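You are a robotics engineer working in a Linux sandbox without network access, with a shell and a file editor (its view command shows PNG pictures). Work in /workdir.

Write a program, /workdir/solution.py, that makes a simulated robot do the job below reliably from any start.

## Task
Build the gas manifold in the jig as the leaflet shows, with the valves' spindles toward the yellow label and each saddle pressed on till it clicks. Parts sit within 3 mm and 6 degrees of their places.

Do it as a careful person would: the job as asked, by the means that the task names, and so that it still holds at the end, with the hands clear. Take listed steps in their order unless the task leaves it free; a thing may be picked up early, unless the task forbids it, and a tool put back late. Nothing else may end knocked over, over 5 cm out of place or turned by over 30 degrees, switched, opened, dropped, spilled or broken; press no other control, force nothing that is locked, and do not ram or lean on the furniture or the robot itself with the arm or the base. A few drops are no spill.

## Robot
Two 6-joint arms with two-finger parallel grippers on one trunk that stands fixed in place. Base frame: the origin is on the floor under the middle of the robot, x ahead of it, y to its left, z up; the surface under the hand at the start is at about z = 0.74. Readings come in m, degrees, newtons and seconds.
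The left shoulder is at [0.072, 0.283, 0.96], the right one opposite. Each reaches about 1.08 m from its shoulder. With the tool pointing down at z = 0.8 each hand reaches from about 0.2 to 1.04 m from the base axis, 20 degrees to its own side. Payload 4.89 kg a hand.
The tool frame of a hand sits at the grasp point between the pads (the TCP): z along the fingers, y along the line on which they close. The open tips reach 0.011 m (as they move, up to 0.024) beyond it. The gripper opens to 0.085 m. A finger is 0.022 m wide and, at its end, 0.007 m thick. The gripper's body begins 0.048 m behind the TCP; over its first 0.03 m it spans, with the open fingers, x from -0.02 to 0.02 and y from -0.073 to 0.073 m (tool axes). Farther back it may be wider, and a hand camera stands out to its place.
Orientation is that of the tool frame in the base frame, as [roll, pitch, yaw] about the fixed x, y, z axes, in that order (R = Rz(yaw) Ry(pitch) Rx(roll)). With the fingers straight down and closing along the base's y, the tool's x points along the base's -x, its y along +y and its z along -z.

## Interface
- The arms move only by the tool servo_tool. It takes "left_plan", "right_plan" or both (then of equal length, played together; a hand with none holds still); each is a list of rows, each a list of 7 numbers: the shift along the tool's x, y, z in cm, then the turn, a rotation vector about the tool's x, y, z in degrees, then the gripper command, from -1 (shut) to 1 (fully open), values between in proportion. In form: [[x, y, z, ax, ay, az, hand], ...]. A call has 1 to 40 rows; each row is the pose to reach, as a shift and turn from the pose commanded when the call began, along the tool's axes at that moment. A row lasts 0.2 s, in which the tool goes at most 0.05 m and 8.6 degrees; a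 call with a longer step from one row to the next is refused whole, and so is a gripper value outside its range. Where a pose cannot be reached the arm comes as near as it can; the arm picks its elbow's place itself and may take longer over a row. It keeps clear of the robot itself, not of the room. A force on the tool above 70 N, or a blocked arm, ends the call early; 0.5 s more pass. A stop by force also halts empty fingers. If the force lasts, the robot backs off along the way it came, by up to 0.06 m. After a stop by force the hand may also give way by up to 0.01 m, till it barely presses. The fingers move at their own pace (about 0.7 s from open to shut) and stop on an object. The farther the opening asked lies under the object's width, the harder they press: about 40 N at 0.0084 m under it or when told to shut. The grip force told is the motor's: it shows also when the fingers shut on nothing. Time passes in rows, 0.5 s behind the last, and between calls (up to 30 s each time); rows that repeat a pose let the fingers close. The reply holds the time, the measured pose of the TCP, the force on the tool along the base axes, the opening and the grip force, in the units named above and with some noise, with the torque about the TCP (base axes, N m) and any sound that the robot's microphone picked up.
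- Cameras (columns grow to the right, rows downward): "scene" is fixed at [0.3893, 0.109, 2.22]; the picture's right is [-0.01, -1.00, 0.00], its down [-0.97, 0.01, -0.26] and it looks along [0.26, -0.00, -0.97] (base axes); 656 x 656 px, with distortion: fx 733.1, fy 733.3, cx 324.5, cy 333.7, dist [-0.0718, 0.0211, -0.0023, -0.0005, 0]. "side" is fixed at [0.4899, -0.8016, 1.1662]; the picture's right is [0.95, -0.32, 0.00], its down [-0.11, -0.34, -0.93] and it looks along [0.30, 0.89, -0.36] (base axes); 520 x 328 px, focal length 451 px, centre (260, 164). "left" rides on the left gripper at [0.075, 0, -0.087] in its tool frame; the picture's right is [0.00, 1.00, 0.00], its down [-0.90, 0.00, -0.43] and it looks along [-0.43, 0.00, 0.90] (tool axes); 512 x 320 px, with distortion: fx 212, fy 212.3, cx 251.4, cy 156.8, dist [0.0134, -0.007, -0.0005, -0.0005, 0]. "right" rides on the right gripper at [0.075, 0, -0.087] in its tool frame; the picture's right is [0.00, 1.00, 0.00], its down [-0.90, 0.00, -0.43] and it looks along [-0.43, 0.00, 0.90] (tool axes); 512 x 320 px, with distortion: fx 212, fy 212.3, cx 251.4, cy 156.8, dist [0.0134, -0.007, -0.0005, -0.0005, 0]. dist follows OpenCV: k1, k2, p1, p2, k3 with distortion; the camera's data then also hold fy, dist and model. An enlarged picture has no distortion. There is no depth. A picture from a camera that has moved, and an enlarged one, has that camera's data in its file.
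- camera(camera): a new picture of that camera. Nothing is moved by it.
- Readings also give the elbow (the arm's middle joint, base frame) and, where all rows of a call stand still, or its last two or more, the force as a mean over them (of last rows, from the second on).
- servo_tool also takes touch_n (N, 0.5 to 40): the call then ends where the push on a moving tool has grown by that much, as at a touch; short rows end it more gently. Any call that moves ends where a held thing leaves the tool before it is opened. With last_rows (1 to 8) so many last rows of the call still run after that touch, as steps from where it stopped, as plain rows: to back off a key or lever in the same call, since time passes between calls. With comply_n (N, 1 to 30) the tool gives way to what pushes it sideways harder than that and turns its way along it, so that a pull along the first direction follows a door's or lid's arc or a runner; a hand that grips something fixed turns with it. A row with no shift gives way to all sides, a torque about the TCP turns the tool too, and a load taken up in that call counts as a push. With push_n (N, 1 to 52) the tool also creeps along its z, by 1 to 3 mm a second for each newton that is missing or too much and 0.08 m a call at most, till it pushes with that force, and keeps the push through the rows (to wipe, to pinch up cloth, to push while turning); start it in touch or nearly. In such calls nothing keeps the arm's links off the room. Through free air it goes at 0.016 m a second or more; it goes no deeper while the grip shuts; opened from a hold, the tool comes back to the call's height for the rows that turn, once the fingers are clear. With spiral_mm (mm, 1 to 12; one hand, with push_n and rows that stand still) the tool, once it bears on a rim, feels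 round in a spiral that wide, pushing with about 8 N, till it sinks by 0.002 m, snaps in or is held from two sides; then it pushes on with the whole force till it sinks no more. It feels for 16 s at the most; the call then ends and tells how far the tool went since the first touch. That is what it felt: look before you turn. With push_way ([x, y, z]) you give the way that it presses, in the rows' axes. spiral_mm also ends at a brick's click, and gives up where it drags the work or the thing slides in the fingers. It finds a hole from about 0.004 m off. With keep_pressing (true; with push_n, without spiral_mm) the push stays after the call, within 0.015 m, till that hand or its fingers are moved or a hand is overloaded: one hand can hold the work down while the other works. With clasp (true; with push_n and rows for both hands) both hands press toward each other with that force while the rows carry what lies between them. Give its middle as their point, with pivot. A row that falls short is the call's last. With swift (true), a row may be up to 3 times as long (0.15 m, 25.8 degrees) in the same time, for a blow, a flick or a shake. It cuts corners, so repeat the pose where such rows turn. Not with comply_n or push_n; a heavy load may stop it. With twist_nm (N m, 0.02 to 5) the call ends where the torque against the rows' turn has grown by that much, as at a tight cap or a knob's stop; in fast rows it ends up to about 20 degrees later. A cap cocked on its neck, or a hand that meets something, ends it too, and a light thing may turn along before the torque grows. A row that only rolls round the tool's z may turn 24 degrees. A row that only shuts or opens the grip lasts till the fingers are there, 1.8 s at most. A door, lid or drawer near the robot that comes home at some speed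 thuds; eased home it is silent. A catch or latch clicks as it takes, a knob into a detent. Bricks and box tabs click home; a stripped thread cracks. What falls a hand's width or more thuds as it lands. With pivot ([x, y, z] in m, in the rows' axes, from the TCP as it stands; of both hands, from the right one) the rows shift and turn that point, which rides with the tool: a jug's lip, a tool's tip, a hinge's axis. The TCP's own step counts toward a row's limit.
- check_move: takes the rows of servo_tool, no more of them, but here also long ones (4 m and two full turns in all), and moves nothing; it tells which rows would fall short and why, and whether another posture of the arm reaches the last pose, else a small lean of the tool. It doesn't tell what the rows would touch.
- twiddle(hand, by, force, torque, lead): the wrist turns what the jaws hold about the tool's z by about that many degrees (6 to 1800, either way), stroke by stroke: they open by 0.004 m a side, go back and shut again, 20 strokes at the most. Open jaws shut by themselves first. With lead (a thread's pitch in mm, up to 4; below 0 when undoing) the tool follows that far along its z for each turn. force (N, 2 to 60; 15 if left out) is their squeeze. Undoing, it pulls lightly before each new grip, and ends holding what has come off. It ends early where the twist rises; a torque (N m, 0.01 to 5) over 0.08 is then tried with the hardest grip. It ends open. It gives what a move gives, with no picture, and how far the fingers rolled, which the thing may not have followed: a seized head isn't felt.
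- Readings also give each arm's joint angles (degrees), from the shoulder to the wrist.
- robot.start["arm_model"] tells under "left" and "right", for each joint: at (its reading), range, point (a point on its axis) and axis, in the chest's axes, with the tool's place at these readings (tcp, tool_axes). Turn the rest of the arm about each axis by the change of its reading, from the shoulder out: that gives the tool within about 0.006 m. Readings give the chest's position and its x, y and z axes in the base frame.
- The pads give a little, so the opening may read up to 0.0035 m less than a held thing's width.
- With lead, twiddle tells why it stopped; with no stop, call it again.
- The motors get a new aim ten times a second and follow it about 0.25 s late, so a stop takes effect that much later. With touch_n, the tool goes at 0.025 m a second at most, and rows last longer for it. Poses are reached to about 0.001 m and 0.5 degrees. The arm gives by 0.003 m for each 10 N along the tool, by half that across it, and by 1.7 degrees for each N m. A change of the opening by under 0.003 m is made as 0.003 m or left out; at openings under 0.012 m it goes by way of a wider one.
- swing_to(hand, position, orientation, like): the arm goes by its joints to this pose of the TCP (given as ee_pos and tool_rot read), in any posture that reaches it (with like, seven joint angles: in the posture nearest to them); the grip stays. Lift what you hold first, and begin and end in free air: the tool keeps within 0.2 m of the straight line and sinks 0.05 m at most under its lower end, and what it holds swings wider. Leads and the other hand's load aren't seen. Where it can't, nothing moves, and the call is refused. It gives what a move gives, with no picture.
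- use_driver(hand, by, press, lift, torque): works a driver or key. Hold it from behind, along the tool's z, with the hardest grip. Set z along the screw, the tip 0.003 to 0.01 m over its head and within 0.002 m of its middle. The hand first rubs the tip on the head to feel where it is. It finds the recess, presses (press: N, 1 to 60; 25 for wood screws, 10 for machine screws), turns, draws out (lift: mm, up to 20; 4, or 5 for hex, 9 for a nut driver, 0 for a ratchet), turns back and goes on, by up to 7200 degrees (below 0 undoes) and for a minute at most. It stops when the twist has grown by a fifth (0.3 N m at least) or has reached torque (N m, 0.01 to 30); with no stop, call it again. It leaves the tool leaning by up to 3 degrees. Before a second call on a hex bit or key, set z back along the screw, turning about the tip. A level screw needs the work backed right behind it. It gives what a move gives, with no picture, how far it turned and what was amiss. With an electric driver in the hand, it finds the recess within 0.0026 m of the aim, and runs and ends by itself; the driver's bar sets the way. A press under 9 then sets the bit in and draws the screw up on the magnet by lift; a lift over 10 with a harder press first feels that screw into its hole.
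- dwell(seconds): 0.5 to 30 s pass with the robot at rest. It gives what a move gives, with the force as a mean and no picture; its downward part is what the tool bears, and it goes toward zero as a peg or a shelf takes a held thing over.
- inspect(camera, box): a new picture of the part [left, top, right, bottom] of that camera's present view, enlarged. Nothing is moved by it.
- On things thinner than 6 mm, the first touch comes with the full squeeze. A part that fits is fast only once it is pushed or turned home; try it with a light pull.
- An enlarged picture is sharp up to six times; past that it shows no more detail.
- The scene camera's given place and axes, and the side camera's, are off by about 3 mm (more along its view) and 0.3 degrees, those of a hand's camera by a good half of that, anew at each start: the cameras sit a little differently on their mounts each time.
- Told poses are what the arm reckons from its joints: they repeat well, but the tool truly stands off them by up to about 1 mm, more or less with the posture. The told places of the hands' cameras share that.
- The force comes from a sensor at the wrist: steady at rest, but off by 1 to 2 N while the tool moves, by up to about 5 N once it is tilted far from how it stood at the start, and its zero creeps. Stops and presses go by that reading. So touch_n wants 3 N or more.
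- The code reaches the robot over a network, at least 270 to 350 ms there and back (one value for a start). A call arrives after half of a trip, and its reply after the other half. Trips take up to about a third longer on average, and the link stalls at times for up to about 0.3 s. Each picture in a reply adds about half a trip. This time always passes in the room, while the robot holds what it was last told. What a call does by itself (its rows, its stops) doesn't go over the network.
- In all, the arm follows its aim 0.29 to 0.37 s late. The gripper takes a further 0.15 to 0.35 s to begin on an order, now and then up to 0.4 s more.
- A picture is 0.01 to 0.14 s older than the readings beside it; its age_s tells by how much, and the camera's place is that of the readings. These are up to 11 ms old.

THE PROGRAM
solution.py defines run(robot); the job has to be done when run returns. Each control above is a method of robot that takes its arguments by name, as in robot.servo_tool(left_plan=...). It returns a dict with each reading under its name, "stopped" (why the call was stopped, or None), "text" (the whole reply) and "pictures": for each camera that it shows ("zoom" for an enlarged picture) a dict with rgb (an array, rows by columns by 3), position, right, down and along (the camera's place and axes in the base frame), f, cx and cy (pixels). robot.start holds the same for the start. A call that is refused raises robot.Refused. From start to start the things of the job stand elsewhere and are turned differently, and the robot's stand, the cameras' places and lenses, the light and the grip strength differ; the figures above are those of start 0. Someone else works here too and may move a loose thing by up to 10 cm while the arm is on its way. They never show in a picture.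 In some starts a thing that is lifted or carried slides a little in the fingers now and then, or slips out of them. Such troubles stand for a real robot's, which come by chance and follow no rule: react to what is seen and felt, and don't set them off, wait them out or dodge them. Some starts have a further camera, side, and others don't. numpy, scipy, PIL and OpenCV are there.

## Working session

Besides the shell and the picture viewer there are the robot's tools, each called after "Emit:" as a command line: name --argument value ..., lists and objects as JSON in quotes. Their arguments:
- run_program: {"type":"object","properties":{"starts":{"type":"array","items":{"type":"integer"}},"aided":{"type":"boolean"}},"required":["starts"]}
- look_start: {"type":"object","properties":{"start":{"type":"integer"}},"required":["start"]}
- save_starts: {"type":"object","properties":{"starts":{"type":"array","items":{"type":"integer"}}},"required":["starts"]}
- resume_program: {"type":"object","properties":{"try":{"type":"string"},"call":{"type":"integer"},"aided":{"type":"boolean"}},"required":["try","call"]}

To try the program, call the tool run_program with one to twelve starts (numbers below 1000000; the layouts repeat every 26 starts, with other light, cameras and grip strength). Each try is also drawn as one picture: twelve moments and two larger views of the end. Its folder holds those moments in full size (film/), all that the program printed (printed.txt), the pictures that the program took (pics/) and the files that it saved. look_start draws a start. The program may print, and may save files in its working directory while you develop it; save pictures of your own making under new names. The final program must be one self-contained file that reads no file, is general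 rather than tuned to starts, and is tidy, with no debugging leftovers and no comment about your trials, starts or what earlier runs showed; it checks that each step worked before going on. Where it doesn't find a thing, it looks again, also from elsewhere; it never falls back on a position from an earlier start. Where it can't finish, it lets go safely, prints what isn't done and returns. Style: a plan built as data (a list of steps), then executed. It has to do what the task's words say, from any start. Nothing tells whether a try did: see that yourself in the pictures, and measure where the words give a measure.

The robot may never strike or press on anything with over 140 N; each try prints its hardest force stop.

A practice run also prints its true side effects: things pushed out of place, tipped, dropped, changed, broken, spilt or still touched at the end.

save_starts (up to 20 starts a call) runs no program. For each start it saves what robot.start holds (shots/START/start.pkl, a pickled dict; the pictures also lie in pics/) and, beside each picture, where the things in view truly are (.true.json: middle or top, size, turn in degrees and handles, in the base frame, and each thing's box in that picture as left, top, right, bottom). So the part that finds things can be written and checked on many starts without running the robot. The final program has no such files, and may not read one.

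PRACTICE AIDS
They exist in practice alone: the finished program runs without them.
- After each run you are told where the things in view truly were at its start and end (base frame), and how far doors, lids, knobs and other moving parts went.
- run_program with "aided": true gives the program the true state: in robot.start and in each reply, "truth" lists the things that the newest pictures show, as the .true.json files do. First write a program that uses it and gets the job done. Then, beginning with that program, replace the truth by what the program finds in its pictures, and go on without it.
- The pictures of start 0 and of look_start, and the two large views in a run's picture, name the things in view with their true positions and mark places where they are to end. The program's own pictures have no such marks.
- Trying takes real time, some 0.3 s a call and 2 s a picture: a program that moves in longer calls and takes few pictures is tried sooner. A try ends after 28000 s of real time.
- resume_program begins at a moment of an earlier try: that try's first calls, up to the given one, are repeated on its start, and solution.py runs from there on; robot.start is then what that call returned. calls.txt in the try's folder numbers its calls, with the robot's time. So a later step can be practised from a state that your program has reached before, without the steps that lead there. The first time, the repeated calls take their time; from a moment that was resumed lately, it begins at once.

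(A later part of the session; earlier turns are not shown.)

```bash
cd /workdir; cat dev/src/90_work*
```

```text
# ---------------------------------------------------------------- the work

# Fit a part. seat: its pose in the jig. base: what it is lined up with. push: the most force to lower
# it with. The rest are heights over the seat: entry, where it may begin to meet things; guided,
# under which it can only go home; drop, where it is let go.
Place = namedtuple("Place", "name kind seat base push entry guided drop")
# Move the parts that the pipe would shut in further off.
Clear = namedtuple("Clear", "name kind seat")
# Press a part that has been placed down to its seat, till it clicks.
Press = namedtuple("Press", "name kind seat")

PLAN = [
    *(Place(f"valve {n} in its nest", VALVE_KIND, shift(x, 0, 16), JIG_KIND, 4, 8, 6, 0)
      for n, x in enumerate(NESTS, 1)),
    *(Place(f"seal {n} on its spigot", SEAL_KIND, shift(x, 0, 42), VALVE_KIND, 4, 10, 7, 4)
      for n, x in enumerate(NESTS, 1)),
    Clear("saddles out of the pipe's way", SADDLE_KIND, shift(NESTS[0], 0, 37.5)),
    Place("pipe on the valves", PIPE_KIND, PIPE_SEAT, JIG_KIND, 10, 24, 3.5, 0),
    *(step for n, x in enumerate(NESTS, 1) for step in (
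        Place(f"saddle {n} over its valve", SADDLE_KIND, shift(x, 0, 37.5), JIG_KIND, 4, 26, 2.3, 0),
        Press(f"saddle {n} pressed till it clicks", SADDLE_KIND, shift(x, 0, 35.8)))),
]
ATTEMPTS, REPEATS = 24, 4
SQUEEZE = 10
SEEN, GLIMPSED = 0.66, 0.5
STANDING = (8, 8, 1.0, 0.3, 0.3, 6)
FIXED = (5, 5, 0.5, 0.01, 0.01, 0.3)
FREE = (3, 3, 2, 4, 4, 4)
STEEP = np.sin(np.radians(60))
OVERHEAD = shift(630, 60, 1420) @ turn(z=180) @ DOWN @ turn(y=28)
LOOKOUTS = [(LEFT, 700, 470), (LEFT, 960, 470), (LEFT, 860, 50),
            (RIGHT, 700, 0), (RIGHT, 700, -380), (RIGHT, 960, -380)]
YAWS = np.array([turn(z=yaw) @ DOWN for yaw in range(0, 360, 30)])


def nearest_twin(thing, pose):
    """Of the poses that look like this one, the nearest to the thing's."""
    return min(pose @ np.array(thing.kind.twins), key=lambda twin: apart(twin, thing.pose)[1])


def focus(thing, grip):
    """The point of a part that matters for a grip, and how much round it is looked at."""
    return apply(grip, 15 * UP) if thing.shape.radius > 60 else thing.shape.middle, min(thing.shape.radius, 150)


def on_tips(lean):
    """The tool, leaning about its y, with the foremost line of its shut fingers' rounded tips on the origin."""
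    return shift(z=-4) @ turn(y=lean) @ shift(7 * np.sign(lean), 0, 4 - tip_depth(0))


def cube(point, half):
    return point + half * np.concatenate([np.eye(3), -np.eye(3)])


class Worker:
    def __init__(self, robot):
        self.link, self.bench = Link(robot), Bench()
        self.arms = {LEFT: Arm(self.link, "left", LEFT), RIGHT: Arm(self.link, "right", RIGHT)}
        self.busy = self.arms[LEFT]
        self.shunned, self.missed, self.finished = [], [], set()
        self.stale, self.misled = True, False

    # ---- getting about

    def travel(self, arm, pose, opening=None, load=None, grip=None):
        if pose is not arm.parking:
            self.park(self.arms[-arm.side])
            self.busy = arm
        points = apply(inv(grip), load.shape.skin(4)) if load else np.zeros((0, 3))
        width = max(arm.width, opening or 0)
        arm.go(Relief(self.bench, load).path(arm.side, arm.pose, pose, width, points), opening)

    def park(self, *arms):
        for arm in arms or self.arms.values():
            if apart(arm.pose, arm.parking)[0] > 30:
                self.travel(arm, arm.parking)

    def withdraw(self, arm):
        """Opens the fingers and takes the hand up off the part."""
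        arm.grip(arm.width + GAP)
        arm.move(HOVER * way_in(arm.pose))

    def step_back(self, arm):
        """Takes the hand up and aside, for a second view that the fingers don't hide."""
        back, inward = (unit(way * [1, 1, 0]) for way in (-arm.pose[:3, 0], shoulder(arm.side) - arm.pose[:3, 3]))
        offsets = [30 * UP + 55 * unit(way) for way in (back + 0.3 * inward, back + inward, inward)]
        tools = np.array([shift(*offset) @ arm.pose for offset in offsets])
        costs = Relief(self.bench).tool_costs(tools, np.full(3, arm.width))[SIDES.index(arm.side)]
        arm.move(offsets[np.argmin(costs + [0, 1, 2])] if costs.min() < np.inf else 20 * UP)

    def handiest(self, tools, opening, tolls=0):
        """The arm and the one of these tool poses that are best to go to."""
        costs = Relief(self.bench).tool_costs(tools, np.full(len(tools), opening)) + tolls
        costs[SIDES.index(-self.busy.side)] += 1.5
        costs += [apart(self.busy.pose, tool)[1] / 200 for tool in tools]
        if costs.min() == np.inf:
            raise Trouble("neither hand can get to the place")
        row, index = np.unravel_index(costs.argmin(), costs.shape)
        return self.arms[SIDES[row]], tools[index]

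    # ---- finding things

    def survey(self, step):
        """Looks over the bench, and from close by wherever a missing part of the step's kind may be."""
        bench, kind, last = self.bench, step.kind, self.busy.pose[:3, 3]
        view, content = self.overview()
        bench.forget_loose()
        bench.survey(view, content)
        KEEP('survey', view, None, bench.things, content=content)
        for lookout in LOOKOUTS:
            if not bench.jig:
                self.look_out(*lookout)
        if not bench.jig:
            raise Trouble("no jig was found")
        if self.left()[0] is not step:
            raise Trouble("a part has come off its seat")
        needed = sum(isinstance(other, Place) and other.kind is kind for other in PLAN)
        examined = []
        for point in self.hiding_places(step, last):
            if len(bench.all(kind)) >= needed:
                break
            known = examined + [thing.middle for thing in bench.loose(kind)]
            if kind is not PIPE_KIND and all(np.linalg.norm((point - other)[:2]) > 30 for other in known):
                examined.append(point)
                self.examine(kind, point)
        if not bench.loose(kind):
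            raise Trouble(f"no {kind.name} was found")
        self.stale = False

    def overview(self):
        """A top view of the whole bench: by the scene camera, unless that looks from too far aside
        or has misled, else by a hand's."""
        self.park()
        if not self.misled and unit(self.link.scene.eye - [*BENCH_AREA.mean(0), BENCH_Z])[2] > STEEP:
            return top_view([tile for tile in map(self.link.look, patches(2, 3)) if tile])
        arm = self.arms[LEFT]
        self.travel(arm, OVERHEAD, WIDEST)
        tiles = [arm.look(patch) for patch in patches(4, 4)]
        self.park()
        return top_view(tiles)

    def hiding_places(self, step, last):
        """Where a missing part may be. The jig, where it would be in the way, is always searched,
        the rest only as long as there is no other part to go on with."""
        bench = self.bench

        def spots():
            ranked = sorted(bench.spots, key=lambda spot: np.linalg.norm(spot.point - last) / 1000 - spot.score)
            return [spot.point for spot in ranked if step.kind in spot.kinds]

        yield from filter(bench.on_jig, spots())
        yield apply(bench.jig.pose @ step.seat, step.kind.shape.middle)
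        along_jig = [apply(bench.jig.pose, np.array([x, 0, 25])) for x in range(-150, 226, 75)]
        for lookout in (None, *LOOKOUTS):
            if lookout and not bench.loose(step.kind):
                self.look_out(*lookout)
            for point in spots() + sorted(along_jig, key=lambda point: np.linalg.norm(point - last)):
                if not bench.loose(step.kind):
                    yield point

    def look_out(self, side, x, y):
        """Surveys the bench round a place from above it."""
        arm, point = self.arms[side], np.array([x, y, BENCH_Z])
        heading = np.degrees(np.arctan2(*(point - shoulder(side))[1::-1]))
        self.travel(arm, shift(*point + 340 * UP) @ turn(z=heading) @ shift(x=-70) @ DOWN, WIDEST)
        picture = arm.look(section(2, BENCH_Z, rect(160, 230, point[:2])))
        self.bench.survey(*top_view([picture], [picture.silhouette(picture.hand, 8)]))
        KEEP('lookout', picture, None, self.bench.things)

    def look_around(self, point):
        """Pictures of a place from three sides, or from those that a hand can get to."""
        sighting = turn(y=13) @ shift(-27, 0, -125)
        pictures = []
        for side in (80, 180, 280):
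            lines = [frame(self.bench.jig.pose[:3, :3], point) @ turn(z=side) @ turn(y=lean) for lean in (32, 16, 0)]
            tools = np.concatenate([line @ YAWS @ sighting for line in lines])
            try:
                arm, tool = self.handiest(tools, WIDEST, np.repeat([0, 3, 6], len(YAWS)))
                self.travel(arm, tool, WIDEST)
                pictures.append(arm.look(cube(point, 62)))
            except Trouble:
                continue
        return pictures

    def examine(self, kind, point):
        """Notes the part of this kind that lies at or near a point, however it lies."""
        for _ in range(2):
            pictures, near = self.look_around(point), self.bench.near(point, 100)
            stray = stray_point(pictures, kind, point, near) if len(pictures) > 1 else None
            if stray is None:
                KEEP("examine", pictures, None, near, point=point, kind=kind.name)
                return
            if np.linalg.norm(stray - point) < 25:
                break
            point = stray
        fit = recognise(pictures, kind, stray, near)
        LOG(" examine", kind.name, stray.round(), len(pictures), round(fit.share, 2), round(fit.evidence), fit.pose is not None and (apply(fit.pose, kind.shape.middle).round(1).tolist(), fit.pose[2, :3].round(2).tolist()))
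        KEEP("examine", pictures, fit.pose is not None and Placed(kind.shape, fit.pose), near, point=point, kind=kind.name)
        if fit.share > SEEN and fit.evidence > 8 * kind.shape.radius:
            self.bench.add_examined(Thing(kind, fit.pose))

    # ---- looking closely

    def close_look(self, arm, thing, about, size, slack, satisfies=lambda pose: True):
        """Finds a thing, by what shows of it round one of its points, and notes where it is.
        Unless the first look satisfies, there is a second one from elsewhere."""
        point = apply(thing.pose, about)
        radius = (4 if thing.kind is JIG_KIND else 8) if thing.seen_close else 16
        turns = (0, -7, 7) if thing.shape.radius < 60 and thing.kind.yaw_step < 360 and not thing.built else (0,)
        poses = [turned_about(thing.pose, point, angle * UP) @ shift(x) for angle in turns for x in thing.kind.slides]
        near = self.bench.near(point, size + 20, but=thing)
        pictures, fits = [], []
        for again in (False, True):
            if again:
                self.step_back(arm)
            pictures.append(arm.look(cube(point, size + radius)))
            fits.append(fit := locate(pictures[-1], thing.kind, poses, radius, slack, near, about=about, tries=3))
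            if again:
                joint = [refine(pictures, thing.shape, pose, slack, thing.kind.grain, near, about=about)
                         for _, _, pose in fits]
                fit = best([fit, *(judge(pictures, thing.shape, pose, near) for pose in joint)])
            LOG(" look", thing.kind.name, round(fit.share, 2), (apply(fit.pose, about) - point).round(1), rotation_of(fit.pose @ inv(thing.pose)).round(1))
            KEEP("look", pictures[-1], Placed(thing.shape, fit.pose), near, prior=thing.pose, about=about)
            if fit.share > SEEN and (again or satisfies(fit.pose)):
                self.bench.correct(thing, fit.pose, about)
                return fit.pose
        self.bench.doubts.append(point)
        raise Trouble(f"the {thing.kind.name} isn't where it was")

    def look_in_hand(self, arm, thing, leg):
        """The grip as it is now, should the part have slid in the fingers."""
        tool, grip = arm.pose, leg.grip
        pose, pinch = tool @ inv(grip), apply(tool, (tip_depth(arm.width) - 6) * UP)
        picture = arm.look(apply(pose, around(thing.shape, 8)))
        slack = (2.5, 0.4, 2.5, 0.7, thing.kind.wobble, 0.7)
        narrowing = min(1, (arm.width + 0.4) / leg.width) if thing.kind.soft else 1
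        squash = grip @ np.diag([1, narrowing, 1, 1]) @ inv(grip)
        poses = [turned_about(pose @ shift(x), pinch, k * thing.kind.wobble * tool[:3, 1]) @ squash
                 for k in range(-4, 5) for x in thing.kind.slides]
        fit = locate(picture, thing.kind, poses, 8, slack, axes=tool[:3, :3], normal=picture.pose[:3, 2],
                     about=apply(inv(pose), pinch), tries=6)
        thing.pose = fit.pose @ inv(squash)
        LOG(" hand", round(fit.share, 2), (apply(inv(tool) @ thing.pose @ inv(pose), pinch) - apply(inv(tool), pinch)).round(1), rotation_of(inv(tool) @ thing.pose @ grip).round(1), round(arm.width, 1))
        KEEP("hand", picture, Placed(thing.shape, fit.pose), [], prior=pose, tool=tool)
        if fit.share < GLIMPSED or apart(thing.pose, pose)[1] > 45 or not arm.holds(leg.width):
            raise Trouble(f"the {thing.kind.name} isn't in the fingers as it should be")
        return inv(thing.pose) @ tool

    def line_up(self, arm, leg, step):
        """The part's seat, from a look at what it goes into."""
        jig = self.bench.jig
        if step.base is JIG_KIND:
            about = apply(step.seat @ leg.twin @ leg.grip, 20 * UP)
            return self.close_look(arm, jig, about, 160 if step.kind.shape.radius > 60 else 80, FIXED) @ step.seat
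        valve = self.built_at(step.base, step.seat)
        before = valve.pose
        spigot = apply(self.close_look(arm, valve, 26 * UP, 28, STANDING), 26 * UP)
        valve.pose = before
        return frame(jig.pose[:3, :3], spigot)

    def built_at(self, kind, seat):
        return min(self.bench.all(kind), key=lambda thing: apart(thing.pose, self.bench.jig.pose @ seat)[0])

    def is_seated(self, arm, thing, seat, grip):
        """Looks whether the part lies on its seat."""
        points = thing.shape.skin(5)
        points = points[np.linalg.norm(points, axis=1) < 130]

        def home(pose):
            offsets = apply(pose, points) - apply(seat, points)
            above = np.maximum(offsets[:, 2], -offsets[:, 2] / 2)
            return (offsets[:, :2] ** 2).sum(1).mean() < 2.4 ** 2 and (above ** 2).mean() < 2.8 ** 2

        return home(self.close_look(arm, thing, *focus(thing, grip), FREE, home))

    # ---- moving a part

    def take(self, arm, thing, leg):
        """Grips the part; a thin one with the finger tips down on what it lies on.
        Returns False if it lies otherwise than the leg assumed."""
        about, size = focus(thing, leg.grip)
        known = thing.seen_close
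        seen = self.close_look(arm, thing, about, size, STANDING)
        distance, angle = apart(seen, leg.start, about)
        if distance > (4 if known else 10) or angle > 7:
            return False
        tool = seen @ leg.grip
        way = way_in(tool)
        tips = apply(tool, fingers(round(leg.width)).corners)
        floor = Relief(self.bench, thing).tight[cells(tips[tips[:, 2] < tips[:, 2].min() + 1])].max()
        thin = apply(seen, thing.shape.corners)[:, 2].max() < floor + 8
        arm.go(straight(arm.pose, shift(*(HOVER - 8) * way) @ tool))
        if arm.creep(shift(*12 * way) @ tool, shift(*-5 * thin * way) @ tool, 4 if thin else 6):
            if (arm.pose - tool)[:3, 3] @ way > 2.5:
                raise Trouble(f"the hand met something on its way to the {thing.kind.name}")
            if not thin:
                arm.move(1.5 * way)
        if not thing.kind.soft:
            arm.grip(leg.width - SQUEEZE * (2 if leg.rough else 1))
        elif leg.rough or any(apart(leg.start, start)[0] < 8 for start in self.missed):
            arm.grip(leg.width - SQUEEZE / 3)
        else:
            arm.pinch(leg.width)
        LOG(" shut", round(arm.width, 1), self.link.readings[arm.name + "_grasp_force"], (inv(tool) @ arm.pose)[:3, 3].round(1))
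        if not (leg.rough or arm.holds(leg.width)):
            raise Trouble(f"the fingers didn't shut on the {thing.kind.name} as they should")
        return True

    def lift(self, arm, thing):
        if arm.play([shift(z=rise) @ arm.pose for rise in range(3, 16, 3)], touch=9):
            raise Trouble(f"the {thing.kind.name} is caught on something")

    def lower(self, arm, tool, entry, push=4):
        """Lowers the tool to a pose, or till it bears on something; returns the height left."""
        arm.go(straight(arm.pose, shift(z=HOVER - 8) @ tool))
        arm.creep(shift(z=entry + 3) @ tool, shift(z=-1.5) @ tool, push)
        LOG(" lowered", (arm.pose - tool)[:3, 3].round(1), self.link.readings[arm.name + "_force"])
        return (arm.pose - tool)[2, 3]

    def fit(self, arm, thing, leg, step):
        """Lowers the held part onto its seat, and returns its pose there."""
        for _ in range(3):
            grip = self.look_in_hand(arm, thing, leg)
            end = self.line_up(arm, leg, step) @ leg.twin
            left = self.lower(arm, shift(z=step.drop) @ end @ grip, step.entry - step.drop, step.push)
            if left + step.drop < step.guided:
                return end
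            self.lift(arm, thing)
            arm.go(straight(arm.pose, shift(z=HOVER) @ end @ grip))
        raise Trouble(f"the {thing.kind.name} wouldn't go into its place")

    def carry(self, planner, leg, step):
        """Does one leg. Returns whether the part is now on its seat."""
        arm, thing = self.arms[leg.side], planner.thing
        self.travel(arm, shift(*HOVER * way_in(leg.start @ leg.grip)) @ leg.start @ leg.grip, leg.width + GAP)
        thing.pose = leg.start
        if self.bench.at_seat(step, thing):
            if self.is_seated(arm, thing, nearest_twin(thing, self.bench.jig.pose @ step.seat), leg.grip):
                return True
        if not self.take(arm, thing, leg):
            return False
        if leg.rough:
            leg = leg._replace(width=arm.width)
        self.lift(arm, thing)
        end = shift(z=step.drop) @ self.bench.jig.pose @ step.seat @ leg.twin if leg.final else leg.end
        try:
            arm.move((HOVER - 15) * UP)
            self.travel(arm, shift(z=HOVER) @ end @ leg.grip, load=thing, grip=leg.grip)
            if leg.final:
                end = self.fit(arm, thing, leg, step)
            elif leg.rough:
                self.lower(arm, end @ leg.grip, 20)
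            else:
                self.lower(arm, end @ self.look_in_hand(arm, thing, leg), 3)
        except Trouble:
            self.put_aside(arm, planner, leg)
            raise
        self.withdraw(arm)
        thing.pose, thing.seen_close = end, True
        return leg.final and self.is_seated(arm, thing, end, leg.grip)

    def put_aside(self, arm, planner, leg):
        """If the part is still in the fingers, feels it down onto the bench."""
        self.link.call("dwell", seconds=1)
        LOG(" aside", arm.holds(leg.width), arm.width, arm.pose[:3, 3].round())
        if arm.holds(leg.width):
            stop = planner.set_down(leg)
            tool = (stop.end if stop else leg.start) @ leg.grip
            arm.move(max(0, BENCH_Z + 130 - arm.pose[2, 3]) * UP + UP)
            self.travel(arm, shift(z=HOVER) @ tool, load=planner.thing, grip=leg.grip)
            self.lower(arm, tool, 25)

    def nudge(self, thing):
        """Pushes a part that can't be gripped where it lies; one that was only seen from afar gets a look instead."""
        _, side, opening, start, end, _ = Nudger(self.bench, thing, self.shunned).best_stroke()
        LOG("NUDGE t", self.link.readings["time_s"], thing.kind.name, thing.middle.round(), "LR"[side < 0], opening, start[:3, 2].round(1), (end - start)[:3, 3].round())
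        arm = self.arms[side]
        self.travel(arm, shift(z=HOVER) @ start, opening)
        if not thing.seen_close:
            self.close_look(arm, thing, *focus(thing, inv(thing.pose) @ start), STANDING)
            return
        self.shunned.append((side, start))
        self.stale = True
        if not arm.creep(shift(z=HOVER - 5) @ start, start, 4) or apart(arm.pose, start)[0] < 2:
            start = shift(z=(arm.pose - start)[2, 3] + 0.3) @ start
            arm.creep(start, shift(*(end - start)[:2, 3]) @ start, 6)
            LOG(" pushed", (arm.pose - start)[:3, 3].round(1))
            arm.creep(arm.pose, start, 8)
        arm.move(HOVER * UP)

    # ---- the steps

    def advance(self, things, step, goal, direct=True):
        """Brings one of the parts a leg nearer to a goal in the jig. Returns whether it is there."""
        self.link.clicked = False
        plan = plan_leg(self.bench, things, self.bench.jig.pose @ goal, self.shunned, direct)
        if not plan:
            self.make_room(things[0])
        return bool(plan) and self.follow(*plan, step)

    def make_room(self, thing):
        """Takes a loose neighbour away from a part that the hand can't get at, or else pushes the part itself."""
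        for step in {step.kind: step for step in PLAN}.values():
            neighbours = [other for other in self.bench.loose(step.kind) if other is not thing and
                          np.linalg.norm(apply(other.pose, other.shape.skin(5)) - thing.middle, axis=1).min() < 32]
            if plan := plan_leg(self.bench, neighbours, self.bench.jig.pose @ step.seat, self.shunned, False):
                self.follow(*plan, step)
                return
        self.nudge(thing)

    def follow(self, planner, leg, step):
        """Does a planned leg and notes how it went. Returns whether the part is now on its seat."""
        LOG("LEG t", self.link.readings["time_s"], step.name, "LR"[leg.side < 0], leg.start[:2, 3].round(), "w", leg.width, "c %.1f" % leg.cost, "tilt", np.degrees(np.arcsin([(leg.start @ leg.grip)[2, 0], (leg.end @ leg.grip)[2, 0]])).round(), "" if leg.final else leg.end[:2, 3].round(), "ROUGH" * leg.rough)
        try:
            planner.thing.built = self.carry(planner, leg, step)
        except Trouble:
            self.shunned.append((leg.side, leg.start @ leg.grip))
            self.missed.append(leg.start)
            raise
        if leg.rough:
            self.shunned.append((leg.side, leg.start @ leg.grip))
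            self.stale = True
        if planner.thing.built:
            planner.thing.pose = self.bench.jig.pose @ step.seat
        return planner.thing.built

    def place(self, step):
        """Works on the part that is at the seat, else on one that lies on the jig, else on the handiest."""
        if self.stale or not self.bench.loose(step.kind):
            self.survey(step)
        loose = self.bench.loose(step.kind)
        loose = ([thing for thing in loose if self.bench.at_seat(step, thing)]
                 or [thing for thing in loose if self.bench.on_jig(thing.middle)] or loose)
        return self.advance(loose, step, shift(z=step.drop) @ step.seat)

    def clear(self, step):
        """Moves one of the parts that lie near where the pipe will be. Returns whether there was none."""
        self.survey(step)
        near = [thing for thing in self.bench.loose(step.kind)
                if np.linalg.norm((self.bench.pipe_shadow() - thing.middle)[:, :2], axis=1).min() < 58]
        if near:
            self.advance(near, step, step.seat, direct=False)
        return not near

    def press(self, step):
        """Presses on the part with shut fingers, harder and harder. Returns whether it has clicked."""
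        if not self.link.clicked:
            top = apply(self.bench.jig.pose @ step.seat, step.kind.shape.corners.max(0) * UP)
            leans = (0, -15, 15, -30, 30)
            upright = frame(self.bench.jig.pose[:3, :3], top) @ YAWS[::3]
            tools = np.concatenate([upright @ on_tips(lean) for lean in leans])
            arm, above = self.handiest(shift(z=6) @ tools, 0, np.repeat(np.abs(leans) / 10, 4))
            self.travel(arm, shift(z=HOVER - 6) @ above, 0)
            if self.lower(arm, shift(z=-6) @ above, 6) > 5:
                raise Trouble(f"the {step.kind.name} stands too high")
            for force in (22, 30, 38):
                if not self.link.clicked:
                    depths = np.linspace(0, 4 + force / 2, 16)[1:]
                    arm.play([shift(z=-depth) @ arm.pose for depth in depths] + [arm.pose] * 2, touch=force)
                    LOG(" press", force, (arm.pose - above)[2, 3].round(1) + 6, np.degrees(np.arcsin(above[2, 0])).round())
            arm.move(HOVER * UP)
        return self.link.clicked

    def left(self):
        """The steps that aren't done, or are undone again."""
        def is_done(step):
            if isinstance(step, Place):
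                return any(thing.built and self.bench.at_seat(step, thing) for thing in self.bench.all(step.kind))
            return step.name in self.finished

        return [step for step in PLAN if not is_done(step)]

    def build(self):
        """Works at the first step that is left, till there is none; raises a trouble that it can't get past."""
        actions = {Place: self.place, Clear: self.clear, Press: self.press}
        attempts, troubles = Counter(), Counter()
        while steps := self.left():
            step = steps[0]
            attempts[step.name] += 1
            if attempts[step.name] > ATTEMPTS:
                raise Trouble(f"{ATTEMPTS} attempts at one step have failed")
            try:
                if actions[type(step)](step):
                    self.finished.add(step.name)
                    self.misled = False
            except Trouble as trouble:
                LOG("TROUBLE", f"{step.name}: {trouble}")
                print(f"{step.name}: {trouble}")
                troubles[step.name, str(trouble)] += 1
                if troubles[step.name, str(trouble)] > REPEATS:
                    raise
                self.stale, self.misled = True, troubles[step.name, str(trouble)] % 2 == 0
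                with suppress(Trouble):
                    self.free_hands()

    def free_hands(self):
        for arm in self.arms.values():
            if arm.pose[2, 3] < BENCH_Z + 150:
                self.withdraw(arm)

    def start(self):
        self.park()
        for arm in self.arms.values():
            arm.calibrate()


def run(robot):
    worker = Worker(robot)
    try:
        worker.start()
        worker.build()
    except Trouble as trouble:
        print(f"Stopped: {trouble}. Not done: {', '.join(step.name for step in worker.left())}.")
    with suppress(Trouble):
        worker.free_hands()
        worker.park()
```

```bash
cd /workdir; cat dev/src/80_arm.py dev/src/40_kinds.py; cat dev/d5.py dev/p1.py dev/inject2.py dev/dbg.py
```

```text
# ---------------------------------------------------------------- the robot

ROWS_PER_CALL = 20
WIDEST = 85.2


class Link:
    """The robot, with its latest readings and whether it has heard a click."""

    def __init__(self, robot):
        self.robot, self.readings, self.clicked = robot, robot.start, False
        self.scene = Picture.from_reply(robot.start["pictures"]["scene"])

    def call(self, control, **arguments):
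        try:
            reply = getattr(self.robot, control)(**arguments)
        except self.robot.Refused as refusal:
            raise Trouble(f"{control} was refused: {refusal}") from refusal
        heard = [line for line in reply.get("text", "").splitlines() if line.startswith("heard")]
        self.clicked |= any("snap" in line or "click" in line for line in heard)
        LOG("  !!", heard, str(reply.get("stopped"))[:110]) if heard or reply.get("stopped") and "as was asked" not in reply["stopped"] else 0
        if "left_ee_pos" in reply:
            self.readings = reply
        return reply

    def enlarge(self, camera, plain, points):
        """The camera's data and picture of the part of its view where the points are; None if they are outside."""
        pixels = plain.project(points)
        low, high = np.clip([pixels.min(0), pixels.max(0)], 0, plain.size)
        if (high - low).min() < 4:
            return None
        half = plain.size / 2 * np.clip(((high - low) / plain.size).max(), 1 / 6, 1)
        middle = np.clip((low + high) / 2, half, plain.size - half)
        box = np.round([*middle - half, *middle + half]).astype(int).tolist()
        return self.call("inspect", camera=camera, box=box)["pictures"]["zoom"]

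    def look(self, points):
        """An enlarged picture of the points from the scene camera; None if it doesn't see them."""
        data = self.enlarge("scene", self.scene, points)
        return data and Picture.from_reply(data)


class Arm:
    def __init__(self, link, name, side):
        self.link, self.name, self.side = link, name, side
        self.opening, self.light_squeeze = WIDEST, 1.3
        self.plain = Picture.from_reply(link.robot.start["pictures"][name])
        self.mount = inv(self.pose) @ self.plain.pose
        self.parking = shift(360, 580 * side, 970) @ turn(z=25 * side) @ DOWN

    @property
    def pose(self):
        readings = self.link.readings
        axes = Rotation.from_euler("xyz", readings[self.name + "_tool_rot"], degrees=True).as_matrix()
        return frame(axes, np.array(readings[self.name + "_ee_pos"]) * 1000)

    @property
    def width(self):
        return self.link.readings[self.name + "_gripper_width"] * 1000

    def holds(self, width):
        return -4.5 < self.width - width < 3

    def play(self, poses, opening=None, touch=None):
        """Goes through the poses, a row each. Returns whether a touch ended it; any other stop is trouble."""
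        self.opening = self.opening if opening is None else min(max(opening, 0), WIDEST)
        options = {"touch_n": touch} if touch else {}
        base = self.pose
        for first in range(0, len(poses), ROWS_PER_CALL):
            steps = inv(base) @ np.array(poses[first:first + ROWS_PER_CALL])
            rows = [[*step[:3, 3] / 10, *rotation_of(step), 2 * self.opening / WIDEST - 1] for step in steps]
            options[self.name + "_plan"] = np.round(rows, 4).tolist()
            stopped = self.link.call("servo_tool", **options)["stopped"]
            if stopped and touch and "as was asked" in stopped:
                return True
            if stopped:
                raise Trouble(stopped)
            base = base @ steps[-1]
        return False

    def grip(self, opening):
        self.play([self.pose] * 2, opening)

    def pinch(self, width):
        """Shuts on a rubber part, anew if need be, till the fingers press just enough: harder, it may spring out."""
        for attempt in range(6):
            if attempt:
                self.grip(width + 5)
            with suppress(Trouble):
                self.grip(width - self.light_squeeze)
            force = self.link.readings[self.name + "_grasp_force"]
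            LOG(" pinch", round(self.light_squeeze, 1), round(self.width, 1), force)
            if 0.5 < force < 3:
                return
            self.light_squeeze -= min(force - 1.7, 4) / 4

    def go(self, rows, opening=None):
        """Plays rows through free air and checks that the tool got there."""
        self.play([*rows, rows[-1]], opening)
        distance, angle = apart(self.pose, rows[-1])
        if distance > 8 or angle > 3:
            raise Trouble(f"the {self.name} arm fell short by {distance:.0f} mm and {angle:.0f} degrees")

    def move(self, offset):
        self.go(straight(self.pose, shift(*offset) @ self.pose))

    def creep(self, start, end, touch):
        """Goes to the start, then slowly on to the end, unless it touches something first."""
        shares = np.linspace(0, 1, int(apart(start, end)[0] / 2.5) + 2)[1:]
        rows = [shift(*share * (end - start)[:3, 3]) @ start for share in shares]
        return self.play(straight(self.pose, start) + rows, touch=touch)

    def look(self, points):
        """An enlarged picture of the points from the hand's camera."""
        camera = self.pose @ self.mount
        plain = Picture(self.plain.rgb, camera, self.plain.focal, self.plain.centre)
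        data = self.link.enlarge(self.name, plain, points)
        if data is None:
            raise Trouble("the hand's camera doesn't see the place")
        picture = Picture.from_reply(data, frame(Picture.from_reply(data).pose[:3, :3], camera[:3, 3]))
        picture.hand = [Placed(shape(round(self.width)), self.pose) for shape in (fingers, hand_body)]
        return picture

    def calibrate(self):
        """Finds where the camera sits on the hand, from a picture of the pads."""
        for opening in (55, 40, 70):
            self.grip(opening)
            tool, shape = self.pose, pads(self.width)
            picture = self.look(apply(tool, around(shape, 8)))
            axes, picture.hand = picture.pose[:3, :3], []
            poses = [shift(*depth * axes[:, 2]) @ tool for depth in range(-11, 12, 2)]
            seen = search(picture, shape, poses, 5, 0.4, normal=axes[:, 2])[0].pose
            seen = refine([picture], shape, seen, (3, 3, 5, 0.01, 0.01, 0.01), 0.4, axes=axes, swell=0.01)
            score = search(picture, shape, [seen], 0, 0.4)[0].score
            LOG("calib", self.name, (inv(tool) @ seen)[:3, 3].round(2), round(score, 2))
            if score > 0.3:
                self.mount = shift(*-(inv(tool) @ seen)[:3, 3]) @ self.mount
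                return


def around(shape, margin):
    """The corners of a box round the shape."""
    low, high = shape.corners.min(0) - margin, shape.corners.max(0) + margin
    return np.array([np.where(pick, low, high) for pick in np.ndindex(2, 2, 2)])


# ---------------------------------------------------------------- kinds of things

Hold = namedtuple("Hold", "axis centre width size cover cost")
Grips = namedtuple("Grips", "poses widths costs families")


def rest_poses(shape, balance, twins):
    """The ways a shape can lie on the bench, steadiest first, each with the angle at which it tips."""
    rests = []
    for plane in np.unique(ConvexHull(shape.corners).equations.round(4), axis=0):
        lying = frame(Rotation.align_vectors([UP], [-plane[:3]])[0].as_matrix())
        lying = shift(*-apply(lying, shape.middle)[:2], -plane[3]) @ lying
        corners, centre = apply(lying, shape.corners), apply(lying, balance)
        foot = cv2.convexHull(corners[corners[:, 2] < 0.5, :2].astype(np.float32))
        margin = cv2.pointPolygonTest(foot, centre[:2].tolist(), True)
        rests.append((np.degrees(np.arctan2(margin, centre[2])), lying))
    kept = []
    for tipping, lying in sorted(rests, key=lambda rest: -rest[0]):
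        if tipping > 10 and all((lying @ twin)[2, :3] @ other[2, :3] < 0.985 for twin in twins for _, other in kept):
            kept.append((tipping, lying))
    return kept


def grip_families(shape, hold):
    """For each way from which the hand can come to a hold: the tool poses, in the part's frame,
    whose pads meet its two faces and nothing else, and their costs."""
    skin = shape.skin(0.8) - hold.centre
    axis = unit(hold.axis)
    across = skin @ axis
    flat = skin - np.outer(across, axis)
    distance = np.linalg.norm(flat, axis=1)
    faces = [flat[(distance < hold.size) & (abs(across * side - hold.width / 2) < 0.35)] for side in BOTH]
    jutting = flat[(abs(across) > hold.width / 2 + 0.8) & (distance < 70)][::2]
    first = unit(np.cross(axis, UP if abs(axis[2]) < 0.9 else [1, 0, 0]))
    for angle in np.radians(np.arange(0, 360, 15)):
        z = np.cos(angle) * first + np.sin(angle) * np.cross(axis, first)
        x = np.cross(axis, z)
        deepest = min(14, 78 + (flat @ z)[abs(flat @ x) < 95].min())
        family = []
        for aside in (-10, -8, -4, 0, 4, 8, 10):
            full = 0
            for depth in np.arange(-4.5, deepest):
                if ((abs(jutting @ x - aside) < 12) & (jutting @ z < depth + 1)).any() or full > 3:
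                    break
                cover = min(((abs(face @ x - aside) < 10) & (face @ z < depth - 1)).mean() for face in faces)
                full += cover > 0.99
                if cover >= hold.cover:
                    family.append((hold.centre + aside * x + (depth - tip_depth(hold.width)) * z,
                                   hold.cost + 2 * (1 - cover) + abs(aside) / 16 - 0.08 * full))
        for side in BOTH if family else ():
            yield [(frame(np.stack([side * x, side * axis, z], 1), origin), cost) for origin, cost in family]


class Kind:
    """What is known of one kind of thing.

    colours: its telltale ones. grain: the size of detail by which it is recognised.
    plain: how well it matches in plain view.
    yaw_step: how finely its turn is searched. usual: how it lies at the start.
    twins: turns that leave it the same. holds: pairs of faces to grip it by.
    lean: the best angle between its axis and the fingers, if there is one.
    wobble: how far it is expected to turn between them.
    slides, rivals: shifts along its x, and turns, after which it may look much the same.
    soft: whether a grip squashes it.
    """

    def __init__(self, name, shape, colours, grain, plain, yaw_step, usual=np.eye(4), twins=(np.eye(4),),
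                 balance=None, holds=(), lean=None, wobble=5, slides=(0,), rivals=(), soft=False):
        self.name, self.shape, self.colours = name, shape, colours
        self.grain, self.plain, self.yaw_step = grain, plain, yaw_step
        self.twins, self.slides, self.rivals = twins, slides, rivals
        self.holds, self.lean, self.wobble, self.soft = holds, lean, wobble, soft
        corners = apply(usual, shape.corners)
        self.usual = shift(*-apply(usual, shape.middle)[:2], -corners[:, 2].min()) @ usual
        self.rests = rest_poses(shape, np.array(balance, float), twins) if holds else []
        self.steady = [(tipping, rest) for tipping, rest in self.rests if tipping > 20]

    def tumbles(self):
        """Its resting poses and poses with every other side up, all about its middle."""
        heights = np.linspace(-0.99, 0.99, 100)
        ups = [np.sqrt(1 - z * z) * np.array(level(137.5 * n)) + z * UP for n, z in enumerate(heights)]
        kept = []
        for up in [rest[2, :3] for _, rest in self.rests] + ups:
            alike = np.array(self.twins)[:, :3, :3] @ up
            if self.yaw_step == 360 or all((alike @ other).max() < 0.98 for other in kept):
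                kept.append(up)
        return [frame(Rotation.align_vectors([UP], [up])[0].as_matrix()) @ shift(*-self.shape.middle) for up in kept]

    @lru_cache(None)
    def grips(self):
        found, known = [], np.zeros((0, 3, 3))
        for hold in self.holds:
            for family in grip_families(self.shape, hold):
                axes = family[0][0][:3, :3]
                if len(self.twins) == 1 or not (abs(known - axes).max((1, 2)) < 0.01).any():
                    known = np.concatenate([known, np.array(self.twins)[:, :3, :3] @ axes])
                    toll = 0 if self.lean is None else abs(np.degrees(np.arccos(abs(axes[2, 2]))) - self.lean) / 12
                    found += [(pose, hold.width, cost + toll, len(known)) for pose, cost in family]
        return Grips(*(np.array(field) for field in zip(*found)))


def level(angle):
    return np.cos(np.radians(angle)), np.sin(np.radians(angle)), 0


JIG_KIND = Kind("jig", JIG, [BLUE], 2.0, 0.72, 3)
BOARD_KIND = Kind("seal board", BOARD, [PALE], 2.0, 0.85, 5)
LEAFLET_KIND = Kind("leaflet", LEAFLET, [PALE], 6.0, 0.8, 4)
VALVE_KIND = Kind(
    "valve", VALVE, [GOLD, PALE], 1.0, 0.5, 7.5, balance=(0, -1.5, 12),
    rivals=[turn(z=angle) for angle in (90, 180, 270)],
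    holds=[Hold((1, 0, 0), (0, 0, 13), 26, 14, 0.25, 0),
           Hold((0, 1, 0), (0, -11.05, 14), 69.3, 6, 0.7, 4),
           Hold((0, 1, 0), (0, 0, 10), 29.4, 17, 0.1, 4),
           Hold((0, 0, 1), (0, 0, 18), 36, 4, 0.9, 4),
           *(Hold(level(angle), (0, 0, 30), 8.06, 3.6, 0.55, 6) for angle in range(0, 180, 18))])
SEAL_KIND = Kind(
    "seal", SEAL, [RED], 0.7, 0.8, 360, balance=(0, 0, 2.5),
    twins=[side @ turn(z=angle) for side in (np.eye(4), shift(z=5) @ turn(x=180)) for angle in range(0, 360, 15)],
    holds=[Hold((0, 1, 0), (0, 0, 2.5), 15.6, 4, 0.15, 0), Hold((0, 0, 1), (0, 0, 2.5), 5, 8, 0.4, 2)],
    lean=30, wobble=1, soft=True)
PIPE_KIND = Kind(
    "pipe", PIPE, [DARK], 2.0, 0.7, 2, balance=(55, 0, 14), slides=range(-30, 31, 6),
    holds=[Hold((0, np.cos(roll), np.sin(roll)), (x, 0, 11.1), 16.24, 10, 0.6, abs(x - 60) / 15 + 4 * abs(roll))
           for x in (0, 60, 75) for roll in np.radians([0, -36, 36, -54, 54])])
SADDLE_KIND = Kind(
    "saddle", SADDLE, [GOLD], 0.9, 0.7, 10, usual=turn(y=90), twins=[np.eye(4), turn(z=180)], balance=(0, 0, 17.5),
    holds=[Hold((0, 1, 0), (0, 0, 16), 25.6, 14, 0.13, 0),
           Hold((1, 0, 0), (0, 0, 19), 16, 14, 0.4, 4),
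           Hold((0, 0.615, 0.789), (0, -2, 14.17), 35.9, 10, 0.3, 5)])


class Thing:
    def __init__(self, kind, pose):
        self.kind, self.shape, self.pose = kind, kind.shape, pose
        self.built = False
        self.seen_close = False

    @property
    def middle(self):
        return apply(self.pose, self.shape.middle)


# seals at chosen places on the jig plate
import sys
A=sys.argv[1:]; sys.argv=['x']
exec(open('/workdir/dev/p1.py').read())
d=load('/workdir/runs/'+A[0],1)
b=Bench(); b.things=[Thing(KS[o.shape],o.pose) for o in d["O"]]; b.top[20:-20,20:-20]=True; b.bare|=b.top&~b.clutter; J=b.jig.pose; print(J[:3,3].round())
for t,x in zip(b.all(VALVE_KIND),NESTS): t.pose=J@shift(x,0,16); t.built=True
t=b.all(SEAL_KIND)[0]; goal=J@shift(NESTS[3],0,46)
for x,y in [(-111,-36),(-112,-45),(-37,-31),(37,30),(139.5,-11.6),(142,5),(143,20),(-141,0),(-140,-15),(-143,18),(-44,-32),(-37,-31),(30,-36),(135,39),(112,31),(37,30),(-177,22),(178,0),(160,-37),(-160,37),(0,0),(-11,10)]:
    t.pose=J@shift(x,y,8.2); t0=time.time(); out=''; sh=[]
    for k in range(3):
        pl=plan_leg(b,[t],goal,[],True)
        if pl: out+=' rough' if pl[1].rough else ' ok'; break
        try: S=Nudger(b,t,sh).best_stroke(); sh.append((S.side,S.start))
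        except Trouble: out+=' STUCK'; break
        t.pose=shift(*S.offset)@t.pose; out+=' o%d %s z%s'%(S.opening,(S.offset@J[:3,:3])[:2].round(),(S.start[:3,2]@J[:3,:3]).round(1))
        if abs(apply(inv(J),t.middle)[1])>42: t.pose[2,3]=740
    print((x,y),out,'%.0fs'%(time.time()-t0),flush=True)
import sys
a=sys.argv[1:]; sys.argv=['x']; __name__='z'
exec(open('/workdir/dev/kv.py').read())
def LOG(*a): pass
KS={K.shape:K for K in (VALVE_KIND,SADDLE_KIND,SEAL_KIND,PIPE_KIND,JIG_KIND,BOARD_KIND,LEAFLET_KIND)}
def bench_of(run,n):
    d=load(glob.glob('/workdir/runs/'+run)[0],n); b=Bench(); b.survey(d['pic'],d['content']); return b
if __name__=='z' and a and a[0]=='one':
    b=bench_of(a[1],a[2])
    for t in b.things: print(t.kind.name,t.middle.round(),t.pose[2,:3].round(2))
    for t in b.all(VALVE_KIND):
        goal=b.jig.pose@shift(NESTS[3],0,16); t0=time.time(); p=Planner(b,t,goal,[],True)
        g=p.grips; ok=np.isfinite(p.take)
        print(len(g.costs),[(w,ok[:,g.widths==w].sum(1).tolist()) for w in np.unique(g.widths)],time.time()-t0)
        try: 
            p,leg=plan_leg(b,[t],goal,[],True); print(leg.cost,leg.width,leg.end[:3,3],leg.end[2,:3].round(1),time.time()-t0)
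        except Trouble as e: print(e,time.time()-t0)
# dev only: drops every seal once by the jig, on purpose
_fit=Worker.fit; _rng=[None]; _dropped=set()
def _fit2(self,arm,thing,leg,step):
    if _rng[0] is None: _rng[0]=np.random.default_rng(int(self.link.robot.start['pictures']['scene']['rgb'].sum()))
    r=_rng[0]
    if step.name not in _dropped and thing.kind is SEAL_KIND:
        _dropped.add(step.name); x=step.seat[0,3]
        off=(np.sign(x)*28,r.uniform(-15,15),-18) if abs(x)>100 else (r.uniform(-15,15),r.choice([-32,32]),-22)
        arm.go(straight(arm.pose,shift(*self.bench.jig.pose[:3,:3]@np.array(off))@arm.pose))
        w=arm.opening; arm.grip(arm.width+8); arm.grip(w)
        raise Trouble('INJECTED drop')
    return _fit(self,arm,thing,leg,step)
Worker.fit=_fit2
PLAN[8:]=[]
import pickle as _pk
_log=open('log.txt','w'); _n=[0]
def LOG(*a):
    print(*a,file=_log,flush=True)
def _nm(s):
    return next((k for k,v in globals().items() if v is s),None)
def _pic(pic):
    w=round(2*abs(pic.hand[0].shape.corners[:,1]).min()) if pic.hand else 0
    w=next((x for x in [w,w-2,*range(87)] if pic.hand and pic.hand[0].shape is fingers(x)),0)
    return dict(jpg=cv2.imencode('.png',np.clip(pic.rgb,0,255).astype(np.uint8))[1],pose=pic.pose,focal=pic.focal,centre=pic.centre,hand=pic.hand and (w,pic.hand[0].pose))
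def KEEP(name,pic,thing,others,**kw):
    _n[0]+=1
    pics=[_pic(p) for p in (pic if isinstance(pic,list) else [pic])]
    _pk.dump(dict(name=name,pics=pics,thing=thing and (_nm(thing.shape),thing.pose),others=[(_nm(t.shape),t.pose) for t in others],**kw),open('k%03d.pkl'%_n[0],'wb'))
    print('   #%d'%_n[0],file=_log,flush=True)
```

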